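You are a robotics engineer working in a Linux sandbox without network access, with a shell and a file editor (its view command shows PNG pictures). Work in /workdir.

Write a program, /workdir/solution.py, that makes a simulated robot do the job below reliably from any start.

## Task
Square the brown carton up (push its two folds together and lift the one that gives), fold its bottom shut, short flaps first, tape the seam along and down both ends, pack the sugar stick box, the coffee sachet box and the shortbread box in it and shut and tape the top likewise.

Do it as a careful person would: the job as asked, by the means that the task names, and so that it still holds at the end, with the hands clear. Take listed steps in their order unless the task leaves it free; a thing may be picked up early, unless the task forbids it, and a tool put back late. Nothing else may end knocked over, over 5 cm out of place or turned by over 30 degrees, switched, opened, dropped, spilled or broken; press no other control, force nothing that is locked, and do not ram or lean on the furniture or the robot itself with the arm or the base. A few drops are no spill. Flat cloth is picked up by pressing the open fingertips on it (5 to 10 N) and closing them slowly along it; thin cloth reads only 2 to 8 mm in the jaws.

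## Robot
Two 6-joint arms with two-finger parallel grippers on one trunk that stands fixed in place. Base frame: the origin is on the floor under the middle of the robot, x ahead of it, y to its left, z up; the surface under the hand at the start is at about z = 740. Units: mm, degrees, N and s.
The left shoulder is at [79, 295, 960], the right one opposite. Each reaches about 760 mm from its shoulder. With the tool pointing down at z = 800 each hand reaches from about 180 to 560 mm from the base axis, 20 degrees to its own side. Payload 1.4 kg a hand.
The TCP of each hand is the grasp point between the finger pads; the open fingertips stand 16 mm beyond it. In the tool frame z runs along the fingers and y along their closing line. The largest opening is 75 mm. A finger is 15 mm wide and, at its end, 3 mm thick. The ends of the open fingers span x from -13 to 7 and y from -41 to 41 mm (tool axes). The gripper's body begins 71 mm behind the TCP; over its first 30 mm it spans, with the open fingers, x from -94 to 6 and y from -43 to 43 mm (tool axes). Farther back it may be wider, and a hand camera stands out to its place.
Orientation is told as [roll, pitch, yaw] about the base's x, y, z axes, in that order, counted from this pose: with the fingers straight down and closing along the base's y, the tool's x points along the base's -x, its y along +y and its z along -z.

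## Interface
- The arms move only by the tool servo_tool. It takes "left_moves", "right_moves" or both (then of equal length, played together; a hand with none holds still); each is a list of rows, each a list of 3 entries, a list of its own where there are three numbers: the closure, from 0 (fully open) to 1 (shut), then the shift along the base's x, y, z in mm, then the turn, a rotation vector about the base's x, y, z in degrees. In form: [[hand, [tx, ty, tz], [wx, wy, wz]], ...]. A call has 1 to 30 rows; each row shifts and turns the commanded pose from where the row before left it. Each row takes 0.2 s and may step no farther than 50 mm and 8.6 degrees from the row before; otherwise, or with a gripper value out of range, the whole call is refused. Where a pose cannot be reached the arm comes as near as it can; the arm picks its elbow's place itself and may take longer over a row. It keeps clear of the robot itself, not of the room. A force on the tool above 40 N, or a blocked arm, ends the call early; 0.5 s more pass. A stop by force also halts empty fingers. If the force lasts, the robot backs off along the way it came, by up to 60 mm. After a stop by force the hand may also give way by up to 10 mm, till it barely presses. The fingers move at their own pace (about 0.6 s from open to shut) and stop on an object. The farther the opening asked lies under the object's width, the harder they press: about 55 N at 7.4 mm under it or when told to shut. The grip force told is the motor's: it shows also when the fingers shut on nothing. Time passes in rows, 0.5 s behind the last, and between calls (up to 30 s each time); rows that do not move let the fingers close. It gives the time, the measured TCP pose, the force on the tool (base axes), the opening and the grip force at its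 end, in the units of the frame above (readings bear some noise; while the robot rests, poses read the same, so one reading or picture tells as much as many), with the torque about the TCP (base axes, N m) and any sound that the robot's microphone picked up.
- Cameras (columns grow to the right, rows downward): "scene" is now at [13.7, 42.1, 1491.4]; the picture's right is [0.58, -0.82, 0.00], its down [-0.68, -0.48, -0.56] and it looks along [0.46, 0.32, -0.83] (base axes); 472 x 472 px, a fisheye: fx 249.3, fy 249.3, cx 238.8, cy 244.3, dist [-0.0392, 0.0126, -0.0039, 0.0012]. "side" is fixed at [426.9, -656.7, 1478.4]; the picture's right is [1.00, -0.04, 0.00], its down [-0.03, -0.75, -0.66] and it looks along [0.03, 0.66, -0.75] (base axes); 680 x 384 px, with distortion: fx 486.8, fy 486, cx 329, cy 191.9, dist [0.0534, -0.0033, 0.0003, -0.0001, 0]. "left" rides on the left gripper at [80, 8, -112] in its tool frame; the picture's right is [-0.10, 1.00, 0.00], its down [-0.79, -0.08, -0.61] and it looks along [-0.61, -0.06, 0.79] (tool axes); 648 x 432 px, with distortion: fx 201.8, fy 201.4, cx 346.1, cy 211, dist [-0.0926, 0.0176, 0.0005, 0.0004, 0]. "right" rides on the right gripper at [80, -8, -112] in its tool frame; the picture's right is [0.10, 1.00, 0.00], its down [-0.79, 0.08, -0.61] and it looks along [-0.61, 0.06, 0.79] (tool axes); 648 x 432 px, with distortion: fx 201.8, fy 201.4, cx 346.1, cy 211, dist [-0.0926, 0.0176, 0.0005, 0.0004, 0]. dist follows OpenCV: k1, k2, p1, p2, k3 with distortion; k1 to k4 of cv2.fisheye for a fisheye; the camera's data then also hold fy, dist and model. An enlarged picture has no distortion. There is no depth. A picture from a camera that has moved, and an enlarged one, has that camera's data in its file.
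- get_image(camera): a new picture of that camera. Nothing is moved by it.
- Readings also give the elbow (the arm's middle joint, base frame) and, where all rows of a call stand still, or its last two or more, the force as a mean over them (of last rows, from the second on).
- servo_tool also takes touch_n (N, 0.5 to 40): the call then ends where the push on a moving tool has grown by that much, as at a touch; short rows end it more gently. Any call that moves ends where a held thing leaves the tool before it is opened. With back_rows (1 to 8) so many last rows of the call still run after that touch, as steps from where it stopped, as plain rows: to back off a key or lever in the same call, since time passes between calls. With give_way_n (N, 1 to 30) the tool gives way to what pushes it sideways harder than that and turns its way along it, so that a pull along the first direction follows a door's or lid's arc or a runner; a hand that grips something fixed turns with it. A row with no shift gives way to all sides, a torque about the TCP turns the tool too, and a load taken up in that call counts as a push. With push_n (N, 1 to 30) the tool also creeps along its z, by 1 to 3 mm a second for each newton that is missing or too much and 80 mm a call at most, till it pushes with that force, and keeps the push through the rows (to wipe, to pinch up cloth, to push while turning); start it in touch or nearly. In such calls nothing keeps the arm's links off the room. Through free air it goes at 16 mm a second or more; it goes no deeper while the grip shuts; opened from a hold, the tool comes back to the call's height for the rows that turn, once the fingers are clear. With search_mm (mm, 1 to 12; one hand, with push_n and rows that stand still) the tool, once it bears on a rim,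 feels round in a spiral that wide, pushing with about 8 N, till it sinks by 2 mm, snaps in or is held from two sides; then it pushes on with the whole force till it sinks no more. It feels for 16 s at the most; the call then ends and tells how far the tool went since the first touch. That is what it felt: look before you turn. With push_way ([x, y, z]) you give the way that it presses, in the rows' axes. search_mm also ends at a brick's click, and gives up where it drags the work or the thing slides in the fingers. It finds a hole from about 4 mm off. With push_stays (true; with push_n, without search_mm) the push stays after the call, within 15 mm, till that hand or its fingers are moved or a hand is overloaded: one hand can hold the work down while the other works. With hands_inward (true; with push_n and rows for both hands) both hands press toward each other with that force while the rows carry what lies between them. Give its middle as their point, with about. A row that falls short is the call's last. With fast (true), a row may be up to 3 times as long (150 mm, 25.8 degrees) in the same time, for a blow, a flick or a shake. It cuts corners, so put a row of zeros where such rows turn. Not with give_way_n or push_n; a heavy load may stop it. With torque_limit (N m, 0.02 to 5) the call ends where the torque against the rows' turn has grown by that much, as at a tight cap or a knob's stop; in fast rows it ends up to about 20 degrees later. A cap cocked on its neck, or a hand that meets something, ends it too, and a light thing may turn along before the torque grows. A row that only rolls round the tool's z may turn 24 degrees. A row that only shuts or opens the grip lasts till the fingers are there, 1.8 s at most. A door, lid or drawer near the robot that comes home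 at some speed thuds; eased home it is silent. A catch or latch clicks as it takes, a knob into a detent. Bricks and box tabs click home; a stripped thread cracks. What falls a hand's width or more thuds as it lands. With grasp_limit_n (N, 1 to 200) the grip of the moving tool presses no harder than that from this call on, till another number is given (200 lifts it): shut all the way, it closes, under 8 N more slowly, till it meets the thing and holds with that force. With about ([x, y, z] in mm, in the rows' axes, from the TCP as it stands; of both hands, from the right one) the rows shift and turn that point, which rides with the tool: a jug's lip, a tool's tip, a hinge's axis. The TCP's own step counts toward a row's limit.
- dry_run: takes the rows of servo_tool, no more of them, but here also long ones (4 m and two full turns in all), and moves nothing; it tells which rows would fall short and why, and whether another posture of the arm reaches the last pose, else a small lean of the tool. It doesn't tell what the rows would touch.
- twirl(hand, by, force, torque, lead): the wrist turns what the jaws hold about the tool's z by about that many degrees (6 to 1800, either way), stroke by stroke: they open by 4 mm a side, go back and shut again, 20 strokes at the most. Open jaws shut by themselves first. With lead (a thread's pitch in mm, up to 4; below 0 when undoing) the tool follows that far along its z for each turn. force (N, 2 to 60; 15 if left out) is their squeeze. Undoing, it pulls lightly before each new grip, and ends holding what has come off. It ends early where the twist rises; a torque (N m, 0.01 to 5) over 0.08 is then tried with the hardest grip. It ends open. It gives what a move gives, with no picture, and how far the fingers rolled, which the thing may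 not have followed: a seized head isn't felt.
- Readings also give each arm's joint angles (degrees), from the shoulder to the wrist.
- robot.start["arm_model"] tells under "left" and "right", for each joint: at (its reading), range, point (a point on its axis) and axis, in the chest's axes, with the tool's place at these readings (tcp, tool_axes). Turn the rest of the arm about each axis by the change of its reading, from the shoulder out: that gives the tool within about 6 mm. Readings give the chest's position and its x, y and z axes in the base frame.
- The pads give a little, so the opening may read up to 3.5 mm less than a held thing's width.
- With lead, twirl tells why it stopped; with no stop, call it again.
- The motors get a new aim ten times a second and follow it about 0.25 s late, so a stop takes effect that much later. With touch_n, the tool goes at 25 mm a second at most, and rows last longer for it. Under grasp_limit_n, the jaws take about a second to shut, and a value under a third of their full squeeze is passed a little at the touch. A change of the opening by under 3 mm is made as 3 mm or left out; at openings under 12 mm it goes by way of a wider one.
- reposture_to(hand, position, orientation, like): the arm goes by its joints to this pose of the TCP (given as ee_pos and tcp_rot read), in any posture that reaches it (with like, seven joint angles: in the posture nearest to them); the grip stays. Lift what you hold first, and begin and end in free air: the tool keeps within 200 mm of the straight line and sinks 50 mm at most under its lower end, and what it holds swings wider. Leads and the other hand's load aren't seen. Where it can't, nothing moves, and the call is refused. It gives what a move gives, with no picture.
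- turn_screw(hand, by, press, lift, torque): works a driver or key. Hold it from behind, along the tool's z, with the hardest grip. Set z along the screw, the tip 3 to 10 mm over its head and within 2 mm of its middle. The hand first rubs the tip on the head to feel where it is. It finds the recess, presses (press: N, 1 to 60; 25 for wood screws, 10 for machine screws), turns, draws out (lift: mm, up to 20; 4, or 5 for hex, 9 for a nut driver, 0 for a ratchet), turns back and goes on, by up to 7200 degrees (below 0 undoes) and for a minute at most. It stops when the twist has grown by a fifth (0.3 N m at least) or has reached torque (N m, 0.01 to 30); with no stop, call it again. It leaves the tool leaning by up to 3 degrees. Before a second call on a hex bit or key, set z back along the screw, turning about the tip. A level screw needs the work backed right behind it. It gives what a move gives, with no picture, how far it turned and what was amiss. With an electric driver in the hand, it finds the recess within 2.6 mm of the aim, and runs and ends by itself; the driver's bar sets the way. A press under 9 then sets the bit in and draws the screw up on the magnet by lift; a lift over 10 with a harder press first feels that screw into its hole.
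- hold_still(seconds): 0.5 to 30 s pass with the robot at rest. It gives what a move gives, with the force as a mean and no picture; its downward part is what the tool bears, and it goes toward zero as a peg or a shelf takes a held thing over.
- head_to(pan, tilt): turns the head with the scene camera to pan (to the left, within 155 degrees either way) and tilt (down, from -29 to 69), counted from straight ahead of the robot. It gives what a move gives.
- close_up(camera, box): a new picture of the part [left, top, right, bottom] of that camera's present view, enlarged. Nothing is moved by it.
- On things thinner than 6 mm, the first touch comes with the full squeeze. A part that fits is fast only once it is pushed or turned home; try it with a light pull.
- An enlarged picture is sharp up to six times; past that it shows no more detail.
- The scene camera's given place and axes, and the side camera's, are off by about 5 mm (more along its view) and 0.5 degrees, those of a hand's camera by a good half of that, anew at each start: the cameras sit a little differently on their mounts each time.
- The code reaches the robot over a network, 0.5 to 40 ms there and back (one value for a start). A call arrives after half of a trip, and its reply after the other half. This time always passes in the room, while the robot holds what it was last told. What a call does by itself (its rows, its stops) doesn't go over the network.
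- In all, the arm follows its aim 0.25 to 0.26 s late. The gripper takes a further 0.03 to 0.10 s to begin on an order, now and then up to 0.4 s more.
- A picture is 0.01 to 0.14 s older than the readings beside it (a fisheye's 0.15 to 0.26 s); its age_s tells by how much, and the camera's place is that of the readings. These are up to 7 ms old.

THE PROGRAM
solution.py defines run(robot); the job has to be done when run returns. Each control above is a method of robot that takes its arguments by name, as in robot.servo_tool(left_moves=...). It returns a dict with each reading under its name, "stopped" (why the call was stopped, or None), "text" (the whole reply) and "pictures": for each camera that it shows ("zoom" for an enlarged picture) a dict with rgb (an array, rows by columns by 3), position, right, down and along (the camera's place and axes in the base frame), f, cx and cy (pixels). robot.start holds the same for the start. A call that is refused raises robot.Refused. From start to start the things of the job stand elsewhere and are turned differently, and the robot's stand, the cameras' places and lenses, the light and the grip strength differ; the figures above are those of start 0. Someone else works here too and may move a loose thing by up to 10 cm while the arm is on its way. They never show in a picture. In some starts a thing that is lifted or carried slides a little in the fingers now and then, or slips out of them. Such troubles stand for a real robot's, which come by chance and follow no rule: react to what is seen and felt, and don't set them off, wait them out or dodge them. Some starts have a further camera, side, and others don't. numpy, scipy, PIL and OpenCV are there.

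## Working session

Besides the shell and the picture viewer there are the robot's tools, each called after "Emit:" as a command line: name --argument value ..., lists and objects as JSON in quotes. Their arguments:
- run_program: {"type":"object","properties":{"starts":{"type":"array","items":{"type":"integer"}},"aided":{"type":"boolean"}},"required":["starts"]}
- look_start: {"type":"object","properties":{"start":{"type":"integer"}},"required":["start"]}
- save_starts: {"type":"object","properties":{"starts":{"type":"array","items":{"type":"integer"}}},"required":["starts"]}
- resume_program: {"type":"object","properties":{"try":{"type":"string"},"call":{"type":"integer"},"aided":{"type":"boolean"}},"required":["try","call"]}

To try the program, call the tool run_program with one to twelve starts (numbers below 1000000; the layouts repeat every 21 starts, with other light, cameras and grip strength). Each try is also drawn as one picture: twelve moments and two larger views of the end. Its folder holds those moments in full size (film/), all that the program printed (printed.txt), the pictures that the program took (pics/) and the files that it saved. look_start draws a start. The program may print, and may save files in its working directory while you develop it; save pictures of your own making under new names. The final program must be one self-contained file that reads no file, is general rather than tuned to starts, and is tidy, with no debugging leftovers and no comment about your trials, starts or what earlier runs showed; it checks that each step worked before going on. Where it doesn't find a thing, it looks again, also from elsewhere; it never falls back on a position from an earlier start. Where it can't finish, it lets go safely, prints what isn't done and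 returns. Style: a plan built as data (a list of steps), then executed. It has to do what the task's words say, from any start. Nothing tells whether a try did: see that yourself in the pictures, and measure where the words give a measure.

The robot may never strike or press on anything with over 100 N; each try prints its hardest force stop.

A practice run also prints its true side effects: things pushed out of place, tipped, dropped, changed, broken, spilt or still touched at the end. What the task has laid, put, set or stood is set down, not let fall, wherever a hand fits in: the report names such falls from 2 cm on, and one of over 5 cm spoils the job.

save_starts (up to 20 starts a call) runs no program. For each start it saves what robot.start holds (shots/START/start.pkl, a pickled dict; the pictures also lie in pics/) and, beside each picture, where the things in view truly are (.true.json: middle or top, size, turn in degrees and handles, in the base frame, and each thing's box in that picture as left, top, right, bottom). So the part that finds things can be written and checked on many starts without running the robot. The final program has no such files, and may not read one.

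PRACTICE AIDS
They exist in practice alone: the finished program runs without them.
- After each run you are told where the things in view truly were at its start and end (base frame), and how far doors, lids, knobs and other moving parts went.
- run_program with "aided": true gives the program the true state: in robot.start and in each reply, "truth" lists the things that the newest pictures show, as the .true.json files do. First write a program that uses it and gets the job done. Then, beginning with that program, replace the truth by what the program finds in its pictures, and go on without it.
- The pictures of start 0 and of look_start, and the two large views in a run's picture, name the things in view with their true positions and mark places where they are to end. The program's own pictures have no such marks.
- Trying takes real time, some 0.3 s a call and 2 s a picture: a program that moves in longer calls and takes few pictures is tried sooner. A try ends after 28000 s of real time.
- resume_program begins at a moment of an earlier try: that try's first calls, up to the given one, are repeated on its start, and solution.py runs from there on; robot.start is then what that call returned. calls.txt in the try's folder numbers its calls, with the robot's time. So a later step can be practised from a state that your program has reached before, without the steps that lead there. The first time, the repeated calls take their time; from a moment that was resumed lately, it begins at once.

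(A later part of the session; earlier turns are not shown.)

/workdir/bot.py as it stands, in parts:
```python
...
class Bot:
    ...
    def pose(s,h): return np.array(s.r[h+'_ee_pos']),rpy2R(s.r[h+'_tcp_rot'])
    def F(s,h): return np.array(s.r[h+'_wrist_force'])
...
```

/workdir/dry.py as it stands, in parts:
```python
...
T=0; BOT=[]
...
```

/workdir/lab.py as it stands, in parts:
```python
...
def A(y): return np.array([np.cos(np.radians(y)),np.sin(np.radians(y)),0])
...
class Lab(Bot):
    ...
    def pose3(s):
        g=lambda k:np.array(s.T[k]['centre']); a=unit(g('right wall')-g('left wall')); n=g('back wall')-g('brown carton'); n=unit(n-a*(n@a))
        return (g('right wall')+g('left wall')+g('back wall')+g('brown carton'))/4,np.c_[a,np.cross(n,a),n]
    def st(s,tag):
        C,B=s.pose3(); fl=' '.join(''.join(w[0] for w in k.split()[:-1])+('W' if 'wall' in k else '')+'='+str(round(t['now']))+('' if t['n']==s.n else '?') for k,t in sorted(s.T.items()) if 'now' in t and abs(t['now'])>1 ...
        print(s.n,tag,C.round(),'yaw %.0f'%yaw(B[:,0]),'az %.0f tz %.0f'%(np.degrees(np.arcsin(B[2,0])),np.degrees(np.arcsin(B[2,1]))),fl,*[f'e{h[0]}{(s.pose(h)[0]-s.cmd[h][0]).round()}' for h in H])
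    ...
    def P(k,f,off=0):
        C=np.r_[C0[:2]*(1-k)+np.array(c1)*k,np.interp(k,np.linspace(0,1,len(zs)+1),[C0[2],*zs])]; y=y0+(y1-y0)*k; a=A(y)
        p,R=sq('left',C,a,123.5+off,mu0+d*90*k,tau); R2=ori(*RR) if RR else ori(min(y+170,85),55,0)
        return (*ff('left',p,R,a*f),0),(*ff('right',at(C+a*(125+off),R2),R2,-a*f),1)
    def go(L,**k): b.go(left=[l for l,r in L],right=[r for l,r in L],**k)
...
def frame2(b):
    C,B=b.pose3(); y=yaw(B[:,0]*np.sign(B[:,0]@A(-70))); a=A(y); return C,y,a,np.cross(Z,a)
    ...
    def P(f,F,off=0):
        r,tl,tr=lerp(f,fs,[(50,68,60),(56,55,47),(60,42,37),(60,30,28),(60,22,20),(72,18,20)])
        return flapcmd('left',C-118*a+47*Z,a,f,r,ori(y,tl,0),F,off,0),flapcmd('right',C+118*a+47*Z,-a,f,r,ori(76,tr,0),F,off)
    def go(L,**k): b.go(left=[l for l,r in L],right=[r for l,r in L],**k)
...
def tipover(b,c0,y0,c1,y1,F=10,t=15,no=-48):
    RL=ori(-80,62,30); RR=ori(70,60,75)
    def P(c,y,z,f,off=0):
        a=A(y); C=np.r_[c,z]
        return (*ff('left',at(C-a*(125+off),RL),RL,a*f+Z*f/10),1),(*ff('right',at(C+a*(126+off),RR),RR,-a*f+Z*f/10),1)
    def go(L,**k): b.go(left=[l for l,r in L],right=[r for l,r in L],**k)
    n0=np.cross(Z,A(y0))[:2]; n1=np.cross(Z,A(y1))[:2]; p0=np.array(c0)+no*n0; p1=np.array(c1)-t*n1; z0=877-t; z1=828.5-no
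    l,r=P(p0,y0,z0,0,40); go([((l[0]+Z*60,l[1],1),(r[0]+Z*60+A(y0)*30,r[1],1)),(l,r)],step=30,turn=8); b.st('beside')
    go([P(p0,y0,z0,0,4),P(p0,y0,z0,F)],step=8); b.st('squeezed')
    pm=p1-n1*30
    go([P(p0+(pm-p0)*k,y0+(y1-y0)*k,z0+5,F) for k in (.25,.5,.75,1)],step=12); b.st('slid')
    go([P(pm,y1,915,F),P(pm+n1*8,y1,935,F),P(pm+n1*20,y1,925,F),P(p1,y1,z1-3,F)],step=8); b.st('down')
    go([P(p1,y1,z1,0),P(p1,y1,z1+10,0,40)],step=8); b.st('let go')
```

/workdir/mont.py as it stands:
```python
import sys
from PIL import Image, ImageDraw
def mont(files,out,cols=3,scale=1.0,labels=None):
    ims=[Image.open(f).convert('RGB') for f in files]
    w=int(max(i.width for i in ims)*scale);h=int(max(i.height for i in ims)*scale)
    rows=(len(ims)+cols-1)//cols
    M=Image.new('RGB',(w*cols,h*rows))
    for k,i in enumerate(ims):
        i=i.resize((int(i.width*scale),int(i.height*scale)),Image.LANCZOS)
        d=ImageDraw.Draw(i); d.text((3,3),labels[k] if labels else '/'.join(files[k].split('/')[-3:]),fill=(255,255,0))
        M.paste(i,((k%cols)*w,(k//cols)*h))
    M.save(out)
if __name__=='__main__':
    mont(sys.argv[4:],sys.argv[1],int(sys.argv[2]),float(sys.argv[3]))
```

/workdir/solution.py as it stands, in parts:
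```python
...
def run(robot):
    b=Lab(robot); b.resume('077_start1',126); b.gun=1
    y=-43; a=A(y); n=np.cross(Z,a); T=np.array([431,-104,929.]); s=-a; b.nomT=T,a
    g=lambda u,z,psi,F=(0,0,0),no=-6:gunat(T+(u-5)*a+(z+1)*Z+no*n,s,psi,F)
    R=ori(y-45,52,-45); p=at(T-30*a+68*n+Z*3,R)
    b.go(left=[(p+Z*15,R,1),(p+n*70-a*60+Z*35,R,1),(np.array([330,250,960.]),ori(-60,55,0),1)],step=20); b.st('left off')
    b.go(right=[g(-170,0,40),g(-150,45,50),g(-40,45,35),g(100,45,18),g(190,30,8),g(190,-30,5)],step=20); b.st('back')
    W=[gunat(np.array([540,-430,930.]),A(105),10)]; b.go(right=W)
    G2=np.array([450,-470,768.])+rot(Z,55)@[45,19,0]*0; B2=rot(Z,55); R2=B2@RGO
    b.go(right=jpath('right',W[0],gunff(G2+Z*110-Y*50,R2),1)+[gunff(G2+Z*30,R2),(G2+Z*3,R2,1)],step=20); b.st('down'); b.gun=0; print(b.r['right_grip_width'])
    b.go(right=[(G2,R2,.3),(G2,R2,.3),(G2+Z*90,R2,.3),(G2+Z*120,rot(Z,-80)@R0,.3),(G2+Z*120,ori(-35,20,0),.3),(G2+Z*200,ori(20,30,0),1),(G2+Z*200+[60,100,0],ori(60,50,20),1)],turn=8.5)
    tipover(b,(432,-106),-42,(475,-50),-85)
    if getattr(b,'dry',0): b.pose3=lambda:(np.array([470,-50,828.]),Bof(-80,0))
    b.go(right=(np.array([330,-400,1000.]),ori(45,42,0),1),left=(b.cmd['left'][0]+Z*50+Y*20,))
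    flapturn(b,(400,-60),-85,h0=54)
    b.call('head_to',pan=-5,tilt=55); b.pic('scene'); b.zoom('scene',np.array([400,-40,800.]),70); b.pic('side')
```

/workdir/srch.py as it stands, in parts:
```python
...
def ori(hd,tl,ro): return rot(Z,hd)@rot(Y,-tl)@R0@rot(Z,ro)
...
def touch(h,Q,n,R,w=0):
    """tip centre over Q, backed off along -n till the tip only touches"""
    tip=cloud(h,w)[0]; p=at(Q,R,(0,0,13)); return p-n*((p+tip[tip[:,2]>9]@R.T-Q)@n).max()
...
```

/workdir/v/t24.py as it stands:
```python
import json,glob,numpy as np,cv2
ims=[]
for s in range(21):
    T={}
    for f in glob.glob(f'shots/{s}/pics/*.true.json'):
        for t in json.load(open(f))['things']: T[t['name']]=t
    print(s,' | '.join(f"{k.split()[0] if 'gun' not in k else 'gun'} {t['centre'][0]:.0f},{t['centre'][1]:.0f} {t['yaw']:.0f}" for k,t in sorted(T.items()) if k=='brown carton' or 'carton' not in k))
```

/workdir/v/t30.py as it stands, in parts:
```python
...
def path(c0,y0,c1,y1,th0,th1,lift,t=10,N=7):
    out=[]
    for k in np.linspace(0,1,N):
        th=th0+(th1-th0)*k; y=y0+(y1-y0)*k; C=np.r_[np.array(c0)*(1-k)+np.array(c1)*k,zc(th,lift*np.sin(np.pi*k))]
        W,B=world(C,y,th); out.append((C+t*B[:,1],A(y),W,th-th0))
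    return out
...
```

Emit:
resume_program --try "077_start1" --call 126 --aided true

```text
start 1: the program ran to its end; ended at 476 s after 25 calls; force stops 0; side effects: none; picture: runs/082_start1/film.png
truly, at the start (base frame, mm): brown carton middle [471.0, -60.0, 742.0], turned -88.0 degrees; sugar stick box middle [330.0, 179.0, 758.0], turned 31.0 degrees; brown carton inside top [427.0, -62.0, 828.0], turned -88.0 degrees; coffee sachet box middle [462.0, 197.0, 760.0], turned -97.0 degrees; shortbread box middle [582.0, 190.0, 757.0], turned 12.0 degrees; brown carton left bottom flap middle [380.0, -29.0, 749.0], turned to 0.0 degrees (shut 90.0, open 0.0); brown carton front bottom flap middle [377.0, -64.0, 742.0], turned to 0.0 degrees (shut 90.0, open 0.0); brown carton back bottom flap middle [384.0, -234.0, 752.0], turned to 0.0 degrees (shut 90.0, open 0.0); brown carton left wall middle [470.0, -25.0, 749.0], turned to 2.0 degrees (shut 90.0, open 0.0); brown carton right bottom flap middle [390.0, -269.0, 745.0], turned to -0.0 degrees (shut 90.0, open 0.0); brown carton back wall middle [478.0, -230.0, 752.0], turned to 178.0 degrees (shut 90.0, open 0.0); brown carton left top flap middle [559.0, -21.0, 749.0], turned to 0.0 degrees (shut 90.0, open 0.0); brown carton right wall middle [480.0, -265.0, 745.0], turned to 2.0 degrees (shut 90.0, open 0.0); brown carton front top flap middle [565.0, -56.0, 742.0], turned to 0.0 degrees (shut 90.0, open 0.0); brown carton back top flap middle [572.0, -226.0, 752.0], turned to 0.0 degrees (shut 90.0, open 0.0); brown carton right top flap middle [570.0, -261.0, 745.0], turned to -0.0 degrees (shut 90.0, open 0.0)
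truly, at the end (base frame, mm): brown carton middle [421.0, -51.0, 876.0], turned -89.0 degrees; sugar stick box middle [330.0, 179.0, 758.0], turned 31.0 degrees; brown carton inside top [508.0, -49.0, 921.0], turned -89.0 degrees; coffee sachet box middle [462.0, 198.0, 760.0], turned -96.0 degrees; shortbread box middle [582.0, 190.0, 757.0], turned 12.0 degrees; brown carton left bottom flap middle [506.0, 27.0, 922.0], turned to 91.9 degrees (shut 90.0, open 0.0); brown carton front bottom flap middle [465.0, -50.0, 927.0], turned to 90.2 degrees (shut 90.0, open 0.0); brown carton left wall middle [506.0, 70.0, 876.0], turned to 88.4 degrees (shut 90.0, open 0.0); brown carton back bottom flap middle [552.0, -53.0, 927.0], turned to 90.2 degrees (shut 90.0, open 0.0); brown carton right bottom flap middle [511.0, -130.0, 923.0], turned to 90.0 degrees (shut 90.0, open 0.0); brown carton back wall middle [595.0, -52.0, 876.0], turned to 91.6 degrees (shut 90.0, open 0.0); brown carton left top flap middle [506.0, 70.0, 787.0], turned to -0.0 degrees (shut 90.0, open 0.0); brown carton front top flap middle [421.0, -51.0, 783.0], turned to -0.2 degrees (shut 90.0, open 0.0); brown carton right wall middle [511.0, -174.0, 876.0], turned to 88.4 degrees (shut 90.0, open 0.0); brown carton back top flap middle [594.0, -52.0, 783.0], turned to 1.1 degrees (shut 90.0, open 0.0); brown carton right top flap middle [511.0, -174.0, 787.0], turned to 0.0 degrees (shut 90.0, open 0.0)
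truly, parts that move: brown carton left bottom flap turns from 90 (shut) to 0 (open) degrees: 0 at the start, 0 to 92.7 on the way, 91.9 at the end; brown carton front bottom flap turns from 90 (shut) to 0 (open) degrees: 0 at the start, 0 to 90.2 on the way, 90.2 at the end; brown carton back bottom flap turns from 90 (shut) to 0 (open) degrees: 0 at the start, 0 to 90.3 on the way, 90.2 at the end; brown carton left wall turns from 90 (shut) to 0 (open) degrees: 2 at the start, 2 to 88.4 on the way, 88.4 at the end; brown carton right bottom flap turns from 90 (shut) to 0 (open) degrees: -0 at the start, -0 to 90 on the way, 90 at the end; brown carton back wall turns from 90 (shut) to 0 (open) degrees: 178 at the start, 91.6 to 178 on the way, 91.6 at the end; brown carton left top flap turns from 90 (shut) to 0 (open) degrees: 0 at the start, 0 to 0 on the way, -0 at the end; brown carton right wall turns from 90 (shut) to 0 (open) degrees: 2 at the start, 2 to 88.4 on the way, 88.4 at the end
127 left off [ 432. -106.  876.] yaw -42 az 0 tz -90 bb=90 fb=90 lb=93 lW=88 rb=90 el[ 3. -0. -1.] er[ -6.  -3. -28.]
129 back [ 432. -106.  876.] yaw -42 az 0 tz -90 bb=90 fb=90 lb=93 lW=88 rb=90 el[ 3. -0. -1.] er[ -9.  -0. -35.]
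132 down [ 432. -106.  876.] yaw -42 az 0 tz -90 bb=90 fb=90 lb=93 lW=88 rb=90 el[ 2. -0. -1.] er[-5. -5.  1.]
21.8
134 beside [ 432. -106.  876.] yaw -42 az 0 tz -90 bb=90 fb=90 lb=93 lW=88 rb=90 el[ 2. -1.  3.] er[-3. -1. -5.]
135 squeezed [ 436. -107.  877.] yaw -42 az 0 tz -90 bb=90 fb=90 lb=93 lW=88 rb=90 el[-30.  16. -43.] er[ 28. -29.  -9.]
136 slid [480. -56. 880.] yaw -85 az 0 tz -88 bb=90 fb=90 lb=93 lW=88 rb=90 el[  6.  24. -19.] er[ 13. -26. -17.]
137 down [479. -52. 876.] yaw -88 az 0 tz -90 bb=90 bt=4 fb=90 ft=-3 lb=92 lW=88 rb=90 el[11. -7. 30.] er[ 2.  1. 34.]
138 let go [480. -22. 896.] yaw -87 az 11 tz -79 bb=90 bt=4? fb=90 ft=-3 lb=92 lW=88 rb=90 el[ 16. -13.  38.] er[-3.  2.  1.]
140 before [476. -52. 876.] yaw -87 az 0 tz -90 bb=90 fb=90 lb=92 lW=88 rb=90 el[ 2. -2.  4.] er[-1. -0. -2.]
141 in [476. -52. 876.] yaw -87 az 0 tz -90 bb=90 fb=90 lb=92 lW=88 rb=90 el[ 2.  1. -1.] er[-2. -0. -2.]
142 hooked [508. -52. 876.] yaw -89 az 0 tz -90 bb=90 fb=90 lb=92 lW=88 rb=90 el[ 1. -0.  3.] er[-2. -0. -2.]
143 shut [508. -52. 876.] yaw -89 az 0 tz -90 bb=90 fb=90 lb=92 lW=88 rb=90 el[ 1. -0.  2.] er[-2. -0. -2.]
0.0
144 half [508. -52. 876.] yaw -89 az 0 tz -90 bb=90 fb=90 lb=92 lW=88 rb=90 el[ 2. -0.  2.] er[-2. -0. -2.]
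145 turned [508. -52. 876.] yaw -89 az 0 tz -90 bb=90 fb=90 lb=92 lW=88 rb=90 el[ 4. -2. 13.] er[-2. -0. -2.]
146 down [508. -52. 876.] yaw -89 az 0 tz -90 bb=90 fb=90 lb=92 lW=88 rb=90 el[ 17. -16.  38.] er[-2. -0. -2.]
147 free [508. -52. 876.] yaw -89 az 0 tz -90 bb=90 fb=90 lb=92 lW=88 rb=90 el[ 1. -2. -4.] er[-2. -0. -2.]
```

```bash
cd /workdir; python3 - <<'EOF'
s=open('/workdir/lab.py').read()
s=s.replace("""    go([P(pm,y1,915,F),P(pm+n1*8,y1,935,F),P(pm+n1*20,y1,925,F),P(p1,y1,z1-3,F)],step=8); b.st('down')
""","""    def tips():
        if not getattr(b,'dry',0): C,B=b.pose3(); print('     ',*[(B.T@(b.pose(h)[0]+16*b.pose(h)[1][:,2]-C)).round() for h in H],*[b.F(h).round() for h in H])
    tips()
    for q,z in ((pm,885),(pm,905),(pm+n1*8,925),(pm+n1*14,935),(pm+n1*20,915),(p1,z1-3)): go([P(q,y1,z,F)],step=12); b.st(z); tips()
""")
open('/workdir/lab.py','w').write(s)
s=open('/workdir/solution.py').read()
s=s[:s.index("    if getattr(b,'dry'")]
open('/workdir/solution.py','w').write(s)
EOF
python3 dry.py 2>&1 | cut -c1-140 | grep -v ' t='
```

```text
0
```

Emit:
resume_program --try "077_start1" --call 126 --aided true

```text
start 1: the program ran to its end; ended at 457 s after 17 calls; force stops 0; side effects: order carton front bottom is still touched; picture: runs/083_start1/film.png
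truly, at the start (base frame, mm): brown carton middle [471.0, -60.0, 742.0], turned -88.0 degrees; sugar stick box middle [330.0, 179.0, 758.0], turned 31.0 degrees; brown carton inside top [427.0, -62.0, 828.0], turned -88.0 degrees; coffee sachet box middle [462.0, 197.0, 760.0], turned -97.0 degrees; shortbread box middle [582.0, 190.0, 757.0], turned 12.0 degrees; brown carton left bottom flap middle [380.0, -29.0, 749.0], turned to 0.0 degrees (shut 90.0, open 0.0); brown carton front bottom flap middle [377.0, -64.0, 742.0], turned to 0.0 degrees (shut 90.0, open 0.0); brown carton back bottom flap middle [384.0, -234.0, 752.0], turned to 0.0 degrees (shut 90.0, open 0.0); brown carton left wall middle [470.0, -25.0, 749.0], turned to 2.0 degrees (shut 90.0, open 0.0); brown carton right bottom flap middle [390.0, -269.0, 745.0], turned to -0.0 degrees (shut 90.0, open 0.0); brown carton back wall middle [478.0, -230.0, 752.0], turned to 178.0 degrees (shut 90.0, open 0.0); brown carton left top flap middle [559.0, -21.0, 749.0], turned to 0.0 degrees (shut 90.0, open 0.0); brown carton right wall middle [480.0, -265.0, 745.0], turned to 2.0 degrees (shut 90.0, open 0.0); brown carton front top flap middle [565.0, -56.0, 742.0], turned to 0.0 degrees (shut 90.0, open 0.0); brown carton back top flap middle [572.0, -226.0, 752.0], turned to 0.0 degrees (shut 90.0, open 0.0); brown carton right top flap middle [570.0, -261.0, 745.0], turned to -0.0 degrees (shut 90.0, open 0.0)
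truly, at the end (base frame, mm): brown carton middle [396.0, -16.0, 898.0], turned -88.0 degrees; sugar stick box middle [330.0, 179.0, 758.0], turned 31.0 degrees; brown carton inside top [482.0, -4.0, 941.0], turned -88.0 degrees; coffee sachet box middle [462.0, 198.0, 760.0], turned -96.0 degrees; shortbread box middle [582.0, 190.0, 757.0], turned 12.0 degrees; brown carton left bottom flap middle [479.0, 70.0, 925.0], turned to 92.1 degrees (shut 90.0, open 0.0); brown carton left wall middle [479.0, 103.0, 872.0], turned to 88.4 degrees (shut 90.0, open 0.0); brown carton right wall middle [486.0, -135.0, 923.0], turned to 88.4 degrees (shut 90.0, open 0.0); brown carton right top flap middle [486.0, -154.0, 835.0], turned to 0.0 degrees (shut 90.0, open 0.0); brown carton front bottom flap middle [439.0, -4.0, 947.0], turned to 90.2 degrees (shut 90.0, open 0.0); brown carton back bottom flap middle [526.0, -6.0, 947.0], turned to 90.2 degrees (shut 90.0, open 0.0); brown carton left top flap middle [479.0, 85.0, 784.0], turned to -0.0 degrees (shut 90.0, open 0.0); brown carton right bottom flap middle [486.0, -83.0, 960.0], turned to 90.0 degrees (shut 90.0, open 0.0); brown carton back wall middle [569.0, -16.0, 898.0], turned to 91.6 degrees (shut 90.0, open 0.0); brown carton front top flap middle [393.0, -36.0, 806.0], turned to -3.2 degrees (shut 90.0, open 0.0); red tape gun middle [459.0, -418.0, 769.0], turned 58.0 degrees
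truly, parts that move: brown carton left bottom flap turns from 90 (shut) to 0 (open) degrees: 0 at the start, 0 to 92.7 on the way, 92.1 at the end; brown carton front bottom flap turns from 90 (shut) to 0 (open) degrees: 0 at the start, 0 to 90.2 on the way, 90.2 at the end; brown carton back bottom flap turns from 90 (shut) to 0 (open) degrees: 0 at the start, 0 to 90.3 on the way, 90.2 at the end; brown carton left wall turns from 90 (shut) to 0 (open) degrees: 2 at the start, 2 to 88.4 on the way, 88.4 at the end; brown carton right bottom flap turns from 90 (shut) to 0 (open) degrees: -0 at the start, -0 to 90 on the way, 90 at the end; brown carton back wall turns from 90 (shut) to 0 (open) degrees: 178 at the start, 91.6 to 178 on the way, 91.6 at the end; brown carton left top flap turns from 90 (shut) to 0 (open) degrees: 0 at the start, 0 to 0 on the way, -0 at the end; brown carton right wall turns from 90 (shut) to 0 (open) degrees: 2 at the start, 2 to 88.4 on the way, 88.4 at the end
127 left off [ 432. -106.  876.] yaw -42 az 0 tz -90 bb=90 fb=90 lb=93 lW=88 rb=90 el[ 4. -0. -1.] er[ -6.  -3. -28.]
129 back [ 432. -106.  876.] yaw -42 az 0 tz -90 bb=90 fb=90 lb=93 lW=88 rb=90 el[ 2. -0. -1.] er[ -8.  -0. -36.]
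132 down [ 432. -106.  876.] yaw -42 az 0 tz -90 bb=90 fb=90 lb=93 lW=88 rb=90 el[ 2. -1. -1.] er[-5. -4.  0.]
21.8
134 beside [ 432. -106.  876.] yaw -42 az 0 tz -90 bb=90 fb=90 lb=93 lW=88 rb=90 el[ 1. -1.  3.] er[-3. -0. -5.]
135 squeezed [ 435. -106.  877.] yaw -41 az 0 tz -90 bb=90 fb=90 lb=93 lW=88 rb=90 el[-31.  16. -43.] er[ 27. -29.  -8.]
136 slid [481. -56. 880.] yaw -85 az 0 tz -88 bb=90 fb=90 lb=93 lW=88 rb=90 el[  6.  24. -19.] er[ 14. -25. -16.]
      [-126.    9.  -50.] [118.  17. -51.] [-6.  8.  0.] [  9. -14.  -4.]
137 885 [476. -56. 876.] yaw -86 az 0 tz -90 bb=90 fb=90 lb=92 lW=88 rb=90 el[  8.  25. -21.] er[ 11. -25. -18.]
      [-127.  -12.  -45.] [118.  -5. -47.] [-8. 10. -1.] [ 4. -9. -3.]
138 905 [474. -57. 876.] yaw -87 az 0 tz -90 bb=90 fb=90 lb=92 lW=88 rb=90 el[ 10.  25. -19.] er[ 12. -25. -17.]
      [-126.  -35.  -44.] [118. -26. -42.] [-0.  8. -3.] [-3. -6. -2.]
139 925 [474. -50. 876.] yaw -88 az 0 tz -90 bb=90 fb=90 lb=92 lW=88 rb=90 el[  5.  13. -13.] er[  4. -11. -13.]
      [-106.  -61.  -46.] [110. -51. -40.] [-3.  0. -1.] [ 0. -0. -2.]
140 935 [473. -48. 876.] yaw -88 az 0 tz -90 bb=90 fb=90 lb=92 lW=88 rb=90 el[ 4.  2. -3.] er[-1. -3. -8.]
      [-93. -81. -43.] [103. -67. -39.] [-3.  2. -1.] [-6.  1. -1.]
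141 915 [473. -48. 876.] yaw -88 az 0 tz -90 bb=90 fb=90 lb=92 lW=88 rb=90 el[4. 1. 3.] er[-1. -2. -2.]
      [-91. -67. -36.] [101. -52. -33.] [-1.  0.  1.] [-0. -0.  2.]
142 873.5 [480. -48. 876.] yaw -88 az 0 tz -90 bb=90 bt=4 fb=90 ft=-3 lb=92 lW=88 rb=90 el[10. -7. 30.] er[-0.  2. 34.]
      [-83. -54. -27.] [ 94. -49. -29.] [-2.  1.  5.] [-2. -3. 10.]
143 let go [482. -16. 898.] yaw -88 az 12 tz -78 bb=90 bt=4? fb=90 ft=-3 lb=92 lW=88 rb=90 el[ 16. -15.  39.] er[-3.  2.  2.]
```

```bash
cd /workdir
python3 - <<'EOF'
s=open('/workdir/solution.py').read()
s=s[:s.index("    tipover(")]+'''    dry=getattr(b,'dry',0)
    def trial(tag,RL,RR,F,to=None,gl=1,gr=1):
        C,y,a,n=frame2(b) if not dry else b.nom; C=C.copy(); C[2]=880
        def P(C,y,dz,f,off=0):
            a=A(y); Q=C+Z*dz-np.cross(Z,a)*0
            return (*ff('left',touch('left',Q-a*(123+off),a,RL,75*(1-gl)),RL,a*f),gl),(*ff('right',touch('right',Q+a*(124+off),-a,RR,75*(1-gr)),RR,-a*f),gr)
        def go(L,**k): b.go(left=[l for l,r in L],right=[r for l,r in L],**k)
        go([P(C,y,40,0,50),P(C,y,0,0,30),P(C,y,0,0,4)],step=25,turn=8); go([P(C,y,0,F)],step=10)
        if to:
            go([P(C+(np.r_[to[0],880]-C)*k,y+(to[1]-y)*k,0,F) for k in (.25,.5,.75,1)],step=15); C=np.r_[to[0],880]; y=to[1]; b.nom=C,y,A(y),0
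        else:
            go([P(C,y,25,F)],step=25); out=[]
            for i in range(5):
                if not dry: Cc,B=b.pose3(); out.append(f"{b.r['time_s']%100:.1f}:{b.T['left wall']['centre'][2]-876:.0f}/{b.T['right wall']['centre'][2]-876:.0f}")
                b.go(left=(None,),right=(None,))
            print(tag,*out); go([P(C,y,0,F)],step=15)
        go([P(C,y,0,0),P(C,y,0,0,30)],step=10)
    b.nom=np.array([432,-106,880.]),-42,A(-42),0
    L,R=ori(-80,62,30),ori(70,60,75)
    b.go(right=(np.array([560,-300,940.]),R,1),left=(np.array([310,80,930.]),L,1))
    trial('A',L,R,10); trial('A2',L,R,10); trial('',L,R,8,to=((450,-50),-85))
    trial('B',L,R,10); trial('B16',L,R,16); trial('B5',L,R,5)
    trial('side',ori(-35,55,-60),ori(35,60,75),10); trial('side2',ori(-30,55,0),ori(35,55,0),10); trial('flat',ori(-85,72,0),ori(95,72,0),10); trial('open',ori(-60,62,0),ori(65,62,0),10,gl=0,gr=0)
'''
open('/workdir/solution.py','w').write(s)
EOF
python3 dry.py 2>&1 | cut -c1-140 | grep -v ' t='
```

```text
0
A
A2
B
B16
B5
side
side2
Traceback (most recent call last):
  File "/workdir/dry.py", line 38, in <module>
    runpy.run_path('solution.py')['run'](Fake())
    ~~~~~~~~~~~~~~~~~~~~~~~~~~~~~~~~~~~~^^^^^^^^
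  File "solution.py", line 36, in run
    trial('side',ori(-35,55,-60),ori(35,60,75),10); trial('side2',ori(-30,55,0),ori(35,55,0),10); trial('flat',ori(-85,72,0),ori(95,72,0),10
                                                                                                  ~~~~~^^^^^^^^^^^^^^^^^^^^^^^^^^^^^^^^^^^^^
  File "solution.py", line 21, in trial
    go([P(C,y,40,0,50),P(C,y,0,0,30),P(C,y,0,0,4)],step=25,turn=8); go([P(C,y,0,F)],step=10)
        ~^^^^^^^^^^^^^
  File "solution.py", line 19, in P
    return (*ff('left',touch('left',Q-a*(123+off),a,RL,75*(1-gl)),RL,a*f),gl),(*ff('right',touch('right',Q+a*(124+off),-a,RR,75*(1-gr)),RR,-
                                                                                ~~^^^^^^^^^^^^^^^^^^^^^^^^^^^^^^^^^^^^^^^^^^^^^^^^^^^^^^^^^^
  File "/workdir/kin.py", line 55, in ff
    assert margin(h,p,R)>0,('ik',h,p,ik(h,p,R))
           ^^^^^^^^^^^^^^^
AssertionError: ('ik', 'right', array([ 466.7, -241. ,  924. ]), array([ -11.5,   52.3,   62.5,  106.3,   24.2, -133.7]))
```

```bash
cd /workdir; sed -i "s/trial('flat',ori(-85,72,0),ori(95,72,0),10)/trial('flat',ori(-75,68,0),ori(78,68,0),10)/" solution.py; python3 dry.py 2>&1 | cut -c1-140 | grep -v ' t=' | tr '\n' ';'
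```

```text
0;A;A2;B;B16;B5;side;side2;flat;open;
```

Emit:
resume_program --try "077_start1" --call 126 --aided true

```text
start 1: the program ran to its end; ended at 554 s after 102 calls; force stops 0; side effects: none; picture: runs/084_start1/film.png
truly, at the start (base frame, mm): brown carton middle [471.0, -60.0, 742.0], turned -88.0 degrees; sugar stick box middle [330.0, 179.0, 758.0], turned 31.0 degrees; brown carton inside top [427.0, -62.0, 828.0], turned -88.0 degrees; coffee sachet box middle [462.0, 197.0, 760.0], turned -97.0 degrees; shortbread box middle [582.0, 190.0, 757.0], turned 12.0 degrees; brown carton left bottom flap middle [380.0, -29.0, 749.0], turned to 0.0 degrees (shut 90.0, open 0.0); brown carton front bottom flap middle [377.0, -64.0, 742.0], turned to 0.0 degrees (shut 90.0, open 0.0); brown carton back bottom flap middle [384.0, -234.0, 752.0], turned to 0.0 degrees (shut 90.0, open 0.0); brown carton left wall middle [470.0, -25.0, 749.0], turned to 2.0 degrees (shut 90.0, open 0.0); brown carton right bottom flap middle [390.0, -269.0, 745.0], turned to -0.0 degrees (shut 90.0, open 0.0); brown carton back wall middle [478.0, -230.0, 752.0], turned to 178.0 degrees (shut 90.0, open 0.0); brown carton left top flap middle [559.0, -21.0, 749.0], turned to 0.0 degrees (shut 90.0, open 0.0); brown carton right wall middle [480.0, -265.0, 745.0], turned to 2.0 degrees (shut 90.0, open 0.0); brown carton front top flap middle [565.0, -56.0, 742.0], turned to 0.0 degrees (shut 90.0, open 0.0); brown carton back top flap middle [572.0, -226.0, 752.0], turned to 0.0 degrees (shut 90.0, open 0.0); brown carton right top flap middle [570.0, -261.0, 745.0], turned to -0.0 degrees (shut 90.0, open 0.0)
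truly, at the end (base frame, mm): brown carton middle [371.0, -77.0, 876.0], turned -79.0 degrees; sugar stick box middle [330.0, 179.0, 758.0], turned 31.0 degrees; brown carton inside top [456.0, -60.0, 921.0], turned -79.0 degrees; coffee sachet box middle [462.0, 198.0, 760.0], turned -96.0 degrees; shortbread box middle [582.0, 190.0, 757.0], turned 12.0 degrees; brown carton left wall middle [433.0, 58.0, 876.0], turned to 88.3 degrees (shut 90.0, open 0.0); brown carton right wall middle [480.0, -182.0, 876.0], turned to 88.3 degrees (shut 90.0, open 0.0); brown carton left bottom flap middle [440.0, 15.0, 921.0], turned to 92.4 degrees (shut 90.0, open 0.0); brown carton right bottom flap middle [473.0, -139.0, 923.0], turned to 89.8 degrees (shut 90.0, open 0.0); brown carton left top flap middle [433.0, 58.0, 787.0], turned to -0.0 degrees (shut 90.0, open 0.0); brown carton right top flap middle [480.0, -182.0, 787.0], turned to 0.0 degrees (shut 90.0, open 0.0); brown carton front bottom flap middle [413.0, -68.0, 927.0], turned to 90.0 degrees (shut 90.0, open 0.0); brown carton back bottom flap middle [500.0, -56.0, 927.0], turned to 89.8 degrees (shut 90.0, open 0.0); red tape gun middle [455.0, -423.0, 769.0], turned 57.0 degrees; brown carton back wall middle [542.0, -47.0, 876.0], turned to 91.7 degrees (shut 90.0, open 0.0); brown carton back top flap middle [541.0, -48.0, 783.0], turned to 1.2 degrees (shut 90.0, open 0.0)
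truly, parts that move: brown carton left bottom flap turns from 90 (shut) to 0 (open) degrees: 0 at the start, 0 to 92.7 on the way, 92.4 at the end; brown carton front bottom flap turns from 90 (shut) to 0 (open) degrees: 0 at the start, 0 to 90.2 on the way, 90 at the end; brown carton back bottom flap turns from 90 (shut) to 0 (open) degrees: 0 at the start, 0 to 90.3 on the way, 89.8 at the end; brown carton left wall turns from 90 (shut) to 0 (open) degrees: 2 at the start, 2 to 88.4 on the way, 88.3 at the end; brown carton right bottom flap turns from 90 (shut) to 0 (open) degrees: -0 at the start, -0 to 90 on the way, 89.8 at the end; brown carton back wall turns from 90 (shut) to 0 (open) degrees: 178 at the start, 91.6 to 178 on the way, 91.7 at the end; brown carton left top flap turns from 90 (shut) to 0 (open) degrees: 0 at the start, 0 to 0 on the way, -0 at the end; brown carton right wall turns from 90 (shut) to 0 (open) degrees: 2 at the start, 2 to 88.4 on the way, 88.3 at the end
127 left off [ 432. -106.  876.] yaw -42 az 0 tz -90 bb=90 fb=90 lb=93 lW=88 rb=90 el[ 4. -0. -1.] er[ -6.  -3. -28.]
129 back [ 432. -106.  876.] yaw -42 az 0 tz -90 bb=90 fb=90 lb=93 lW=88 rb=90 el[ 2. -0. -0.] er[ -8.   0. -37.]
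132 down [ 432. -106.  876.] yaw -42 az 0 tz -90 bb=90 fb=90 lb=93 lW=88 rb=90 el[ 2. -0. -1.] er[-4. -5.  1.]
21.8
A 45.7:18/20 46.5:18/20 47.2:18/20 47.9:18/20 48.7:18/20
A2 57.4:16/19 58.1:16/19 58.8:16/20 59.6:16/20 60.3:16/20
B 76.0:0/0 76.7:0/0 77.4:0/0 78.2:0/0 78.9:0/0
B16 87.1:20/14 87.9:20/14 88.6:20/14 89.3:20/14 90.1:20/14
B5 97.9:0/0 98.7:0/0 99.4:0/0 0.2:0/0 0.9:0/0
side 11.4:13/17 12.1:13/17 12.9:13/17 13.6:14/17 14.4:14/17
side2 24.0:14/17 24.8:14/17 25.5:14/17 26.3:14/17 27.0:14/17
flat 35.9:0/0 36.6:0/0 37.4:0/0 38.1:0/0 38.9:0/0
open 46.9:10/11 47.7:10/11 48.4:10/11 49.2:10/11 49.9:10/11
```

```bash
cd /workdir
python3 - <<'EOF'
import sys; sys.path.insert(0,'/workdir')
from lab import *
for tag,y,L,R in (('A ok',-42,(-80,62,30),(70,60,75)),('B no',-85,(-80,62,30),(70,60,75)),('side',-85,(-35,55,-60),(35,60,75)),('side2',-85,(-30,55,0),(35,55,0)),('flat no',-85,(-75,68,0),(78,68,0)),('open ok',-85,(-60,62,0),(65,62,0)),('078q2 no',-83,(-83,70,45),(70,60,45)),('080',-42,(-62,50,-20),(70,55,45))):
    print(tag,(ori(*L).T@A(y)).round(2)*100,(ori(*R).T@-A(y)).round(2)*100)
EOF
```

```text
A ok [-1. 72. 70.] [85. 42. 32.]
B no [-45.  16.  88.] [29. 55. 78.]
side [ 48. -70.  53.] [77. 47. 43.]
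side2 [-33. -82.  47.] [-29.  87.  41.]
flat no [-37. -17.  91.] [-36.  29.  89.]
open ok [-43. -42.  80.] [-41.  50.  76.]
078q2 no [-24.  24.  94.] [ 1. 64. 77.]
080 [-68.  11.  72.] [50. 81. 31.]
```

```bash
cd /workdir; python3 v/t24.py | cut -c1-200; ls shots/0/pics; python3 mont.py v/a.png 7 0.5 $(for i in $(seq 0 20); do ls shots/$i/pics/*scene.png; done)
```

```text
0 brown 418,-45 -94 | coffee 395,153 -14 | shortbread 524,367 -8 | sugar 376,278 -68
1 brown 471,-60 -88 | coffee 462,197 -97 | shortbread 582,190 12 | sugar 330,179 31
2 brown 339,-45 -90 | coffee 410,192 -80 | shortbread 564,231 -20 | sugar 318,294 85
3 brown 495,-15 -90 | coffee 497,315 73 | shortbread 648,229 134 | sugar 438,166 31
4 brown 493,-203 -102 | coffee 551,236 145 | shortbread 474,52 -87 | sugar 353,84 -157
5 brown 473,-170 -81 | coffee 754,114 80 | shortbread 615,42 88 | sugar 483,202 -169
6 coffee 440,288 -81 | shortbread 564,182 5 | sugar 317,215 -178
7 brown 467,-54 -89 | coffee 484,147 -59 | shortbread 641,289 -82 | sugar 324,317 -13
8 brown 494,-222 -95 | coffee 521,38 155 | shortbread 616,170 24 | sugar 482,182 104
9 brown 349,-172 -77 | coffee 514,32 95 | shortbread 654,10 -157 | sugar 351,130 121
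10 brown 451,-59 -104 | coffee 448,211 -69 | shortbread 539,277 -91 | sugar 338,262 109
11 brown 366,-137 -88 | coffee 489,90 -80 | gun 540,-490 9 | shortbread 533,239 -163 | sugar 342,131 -89
12 coffee 495,245 -90 | shortbread 629,278 153 | sugar 373,221 -7
13 brown 395,-65 -90 | coffee 392,293 -173 | shortbread 590,183 -11 | sugar 281,173 -131
14 brown 502,-170 -94 | coffee 550,93 -94 | shortbread 672,132 129 | sugar 718,-134 -38
15 brown 445,-126 -67 | coffee 429,273 167 | shortbread 605,224 104 | sugar 386,101 -63
16 brown 457,-147 -82 | coffee 509,90 -84 | shortbread 620,212 19 | sugar 340,111 -135
17 brown 336,-73 -89 | coffee 377,213 115 | shortbread 530,179 -92 | sugar 271,160 -99
18 brown 371,-82 -90 | coffee 447,171 -47 | shortbread 595,96 -176 | sugar 338,159 -99
19 brown 459,-134 -69 | coffee 484,119 -74 | shortbread 437,260 -154 | sugar 308,67 102
20 brown 491,-117 -60 | coffee 537,129 -106 | shortbread 675,168 174 | sugar 393,172 87
000_left.json
000_left.png
000_left.true.json
000_right.json
000_right.png
000_right.true.json
000_scene.json
000_scene.png
000_scene.true.json
000_side.json
000_side.png
000_side.true.json
```

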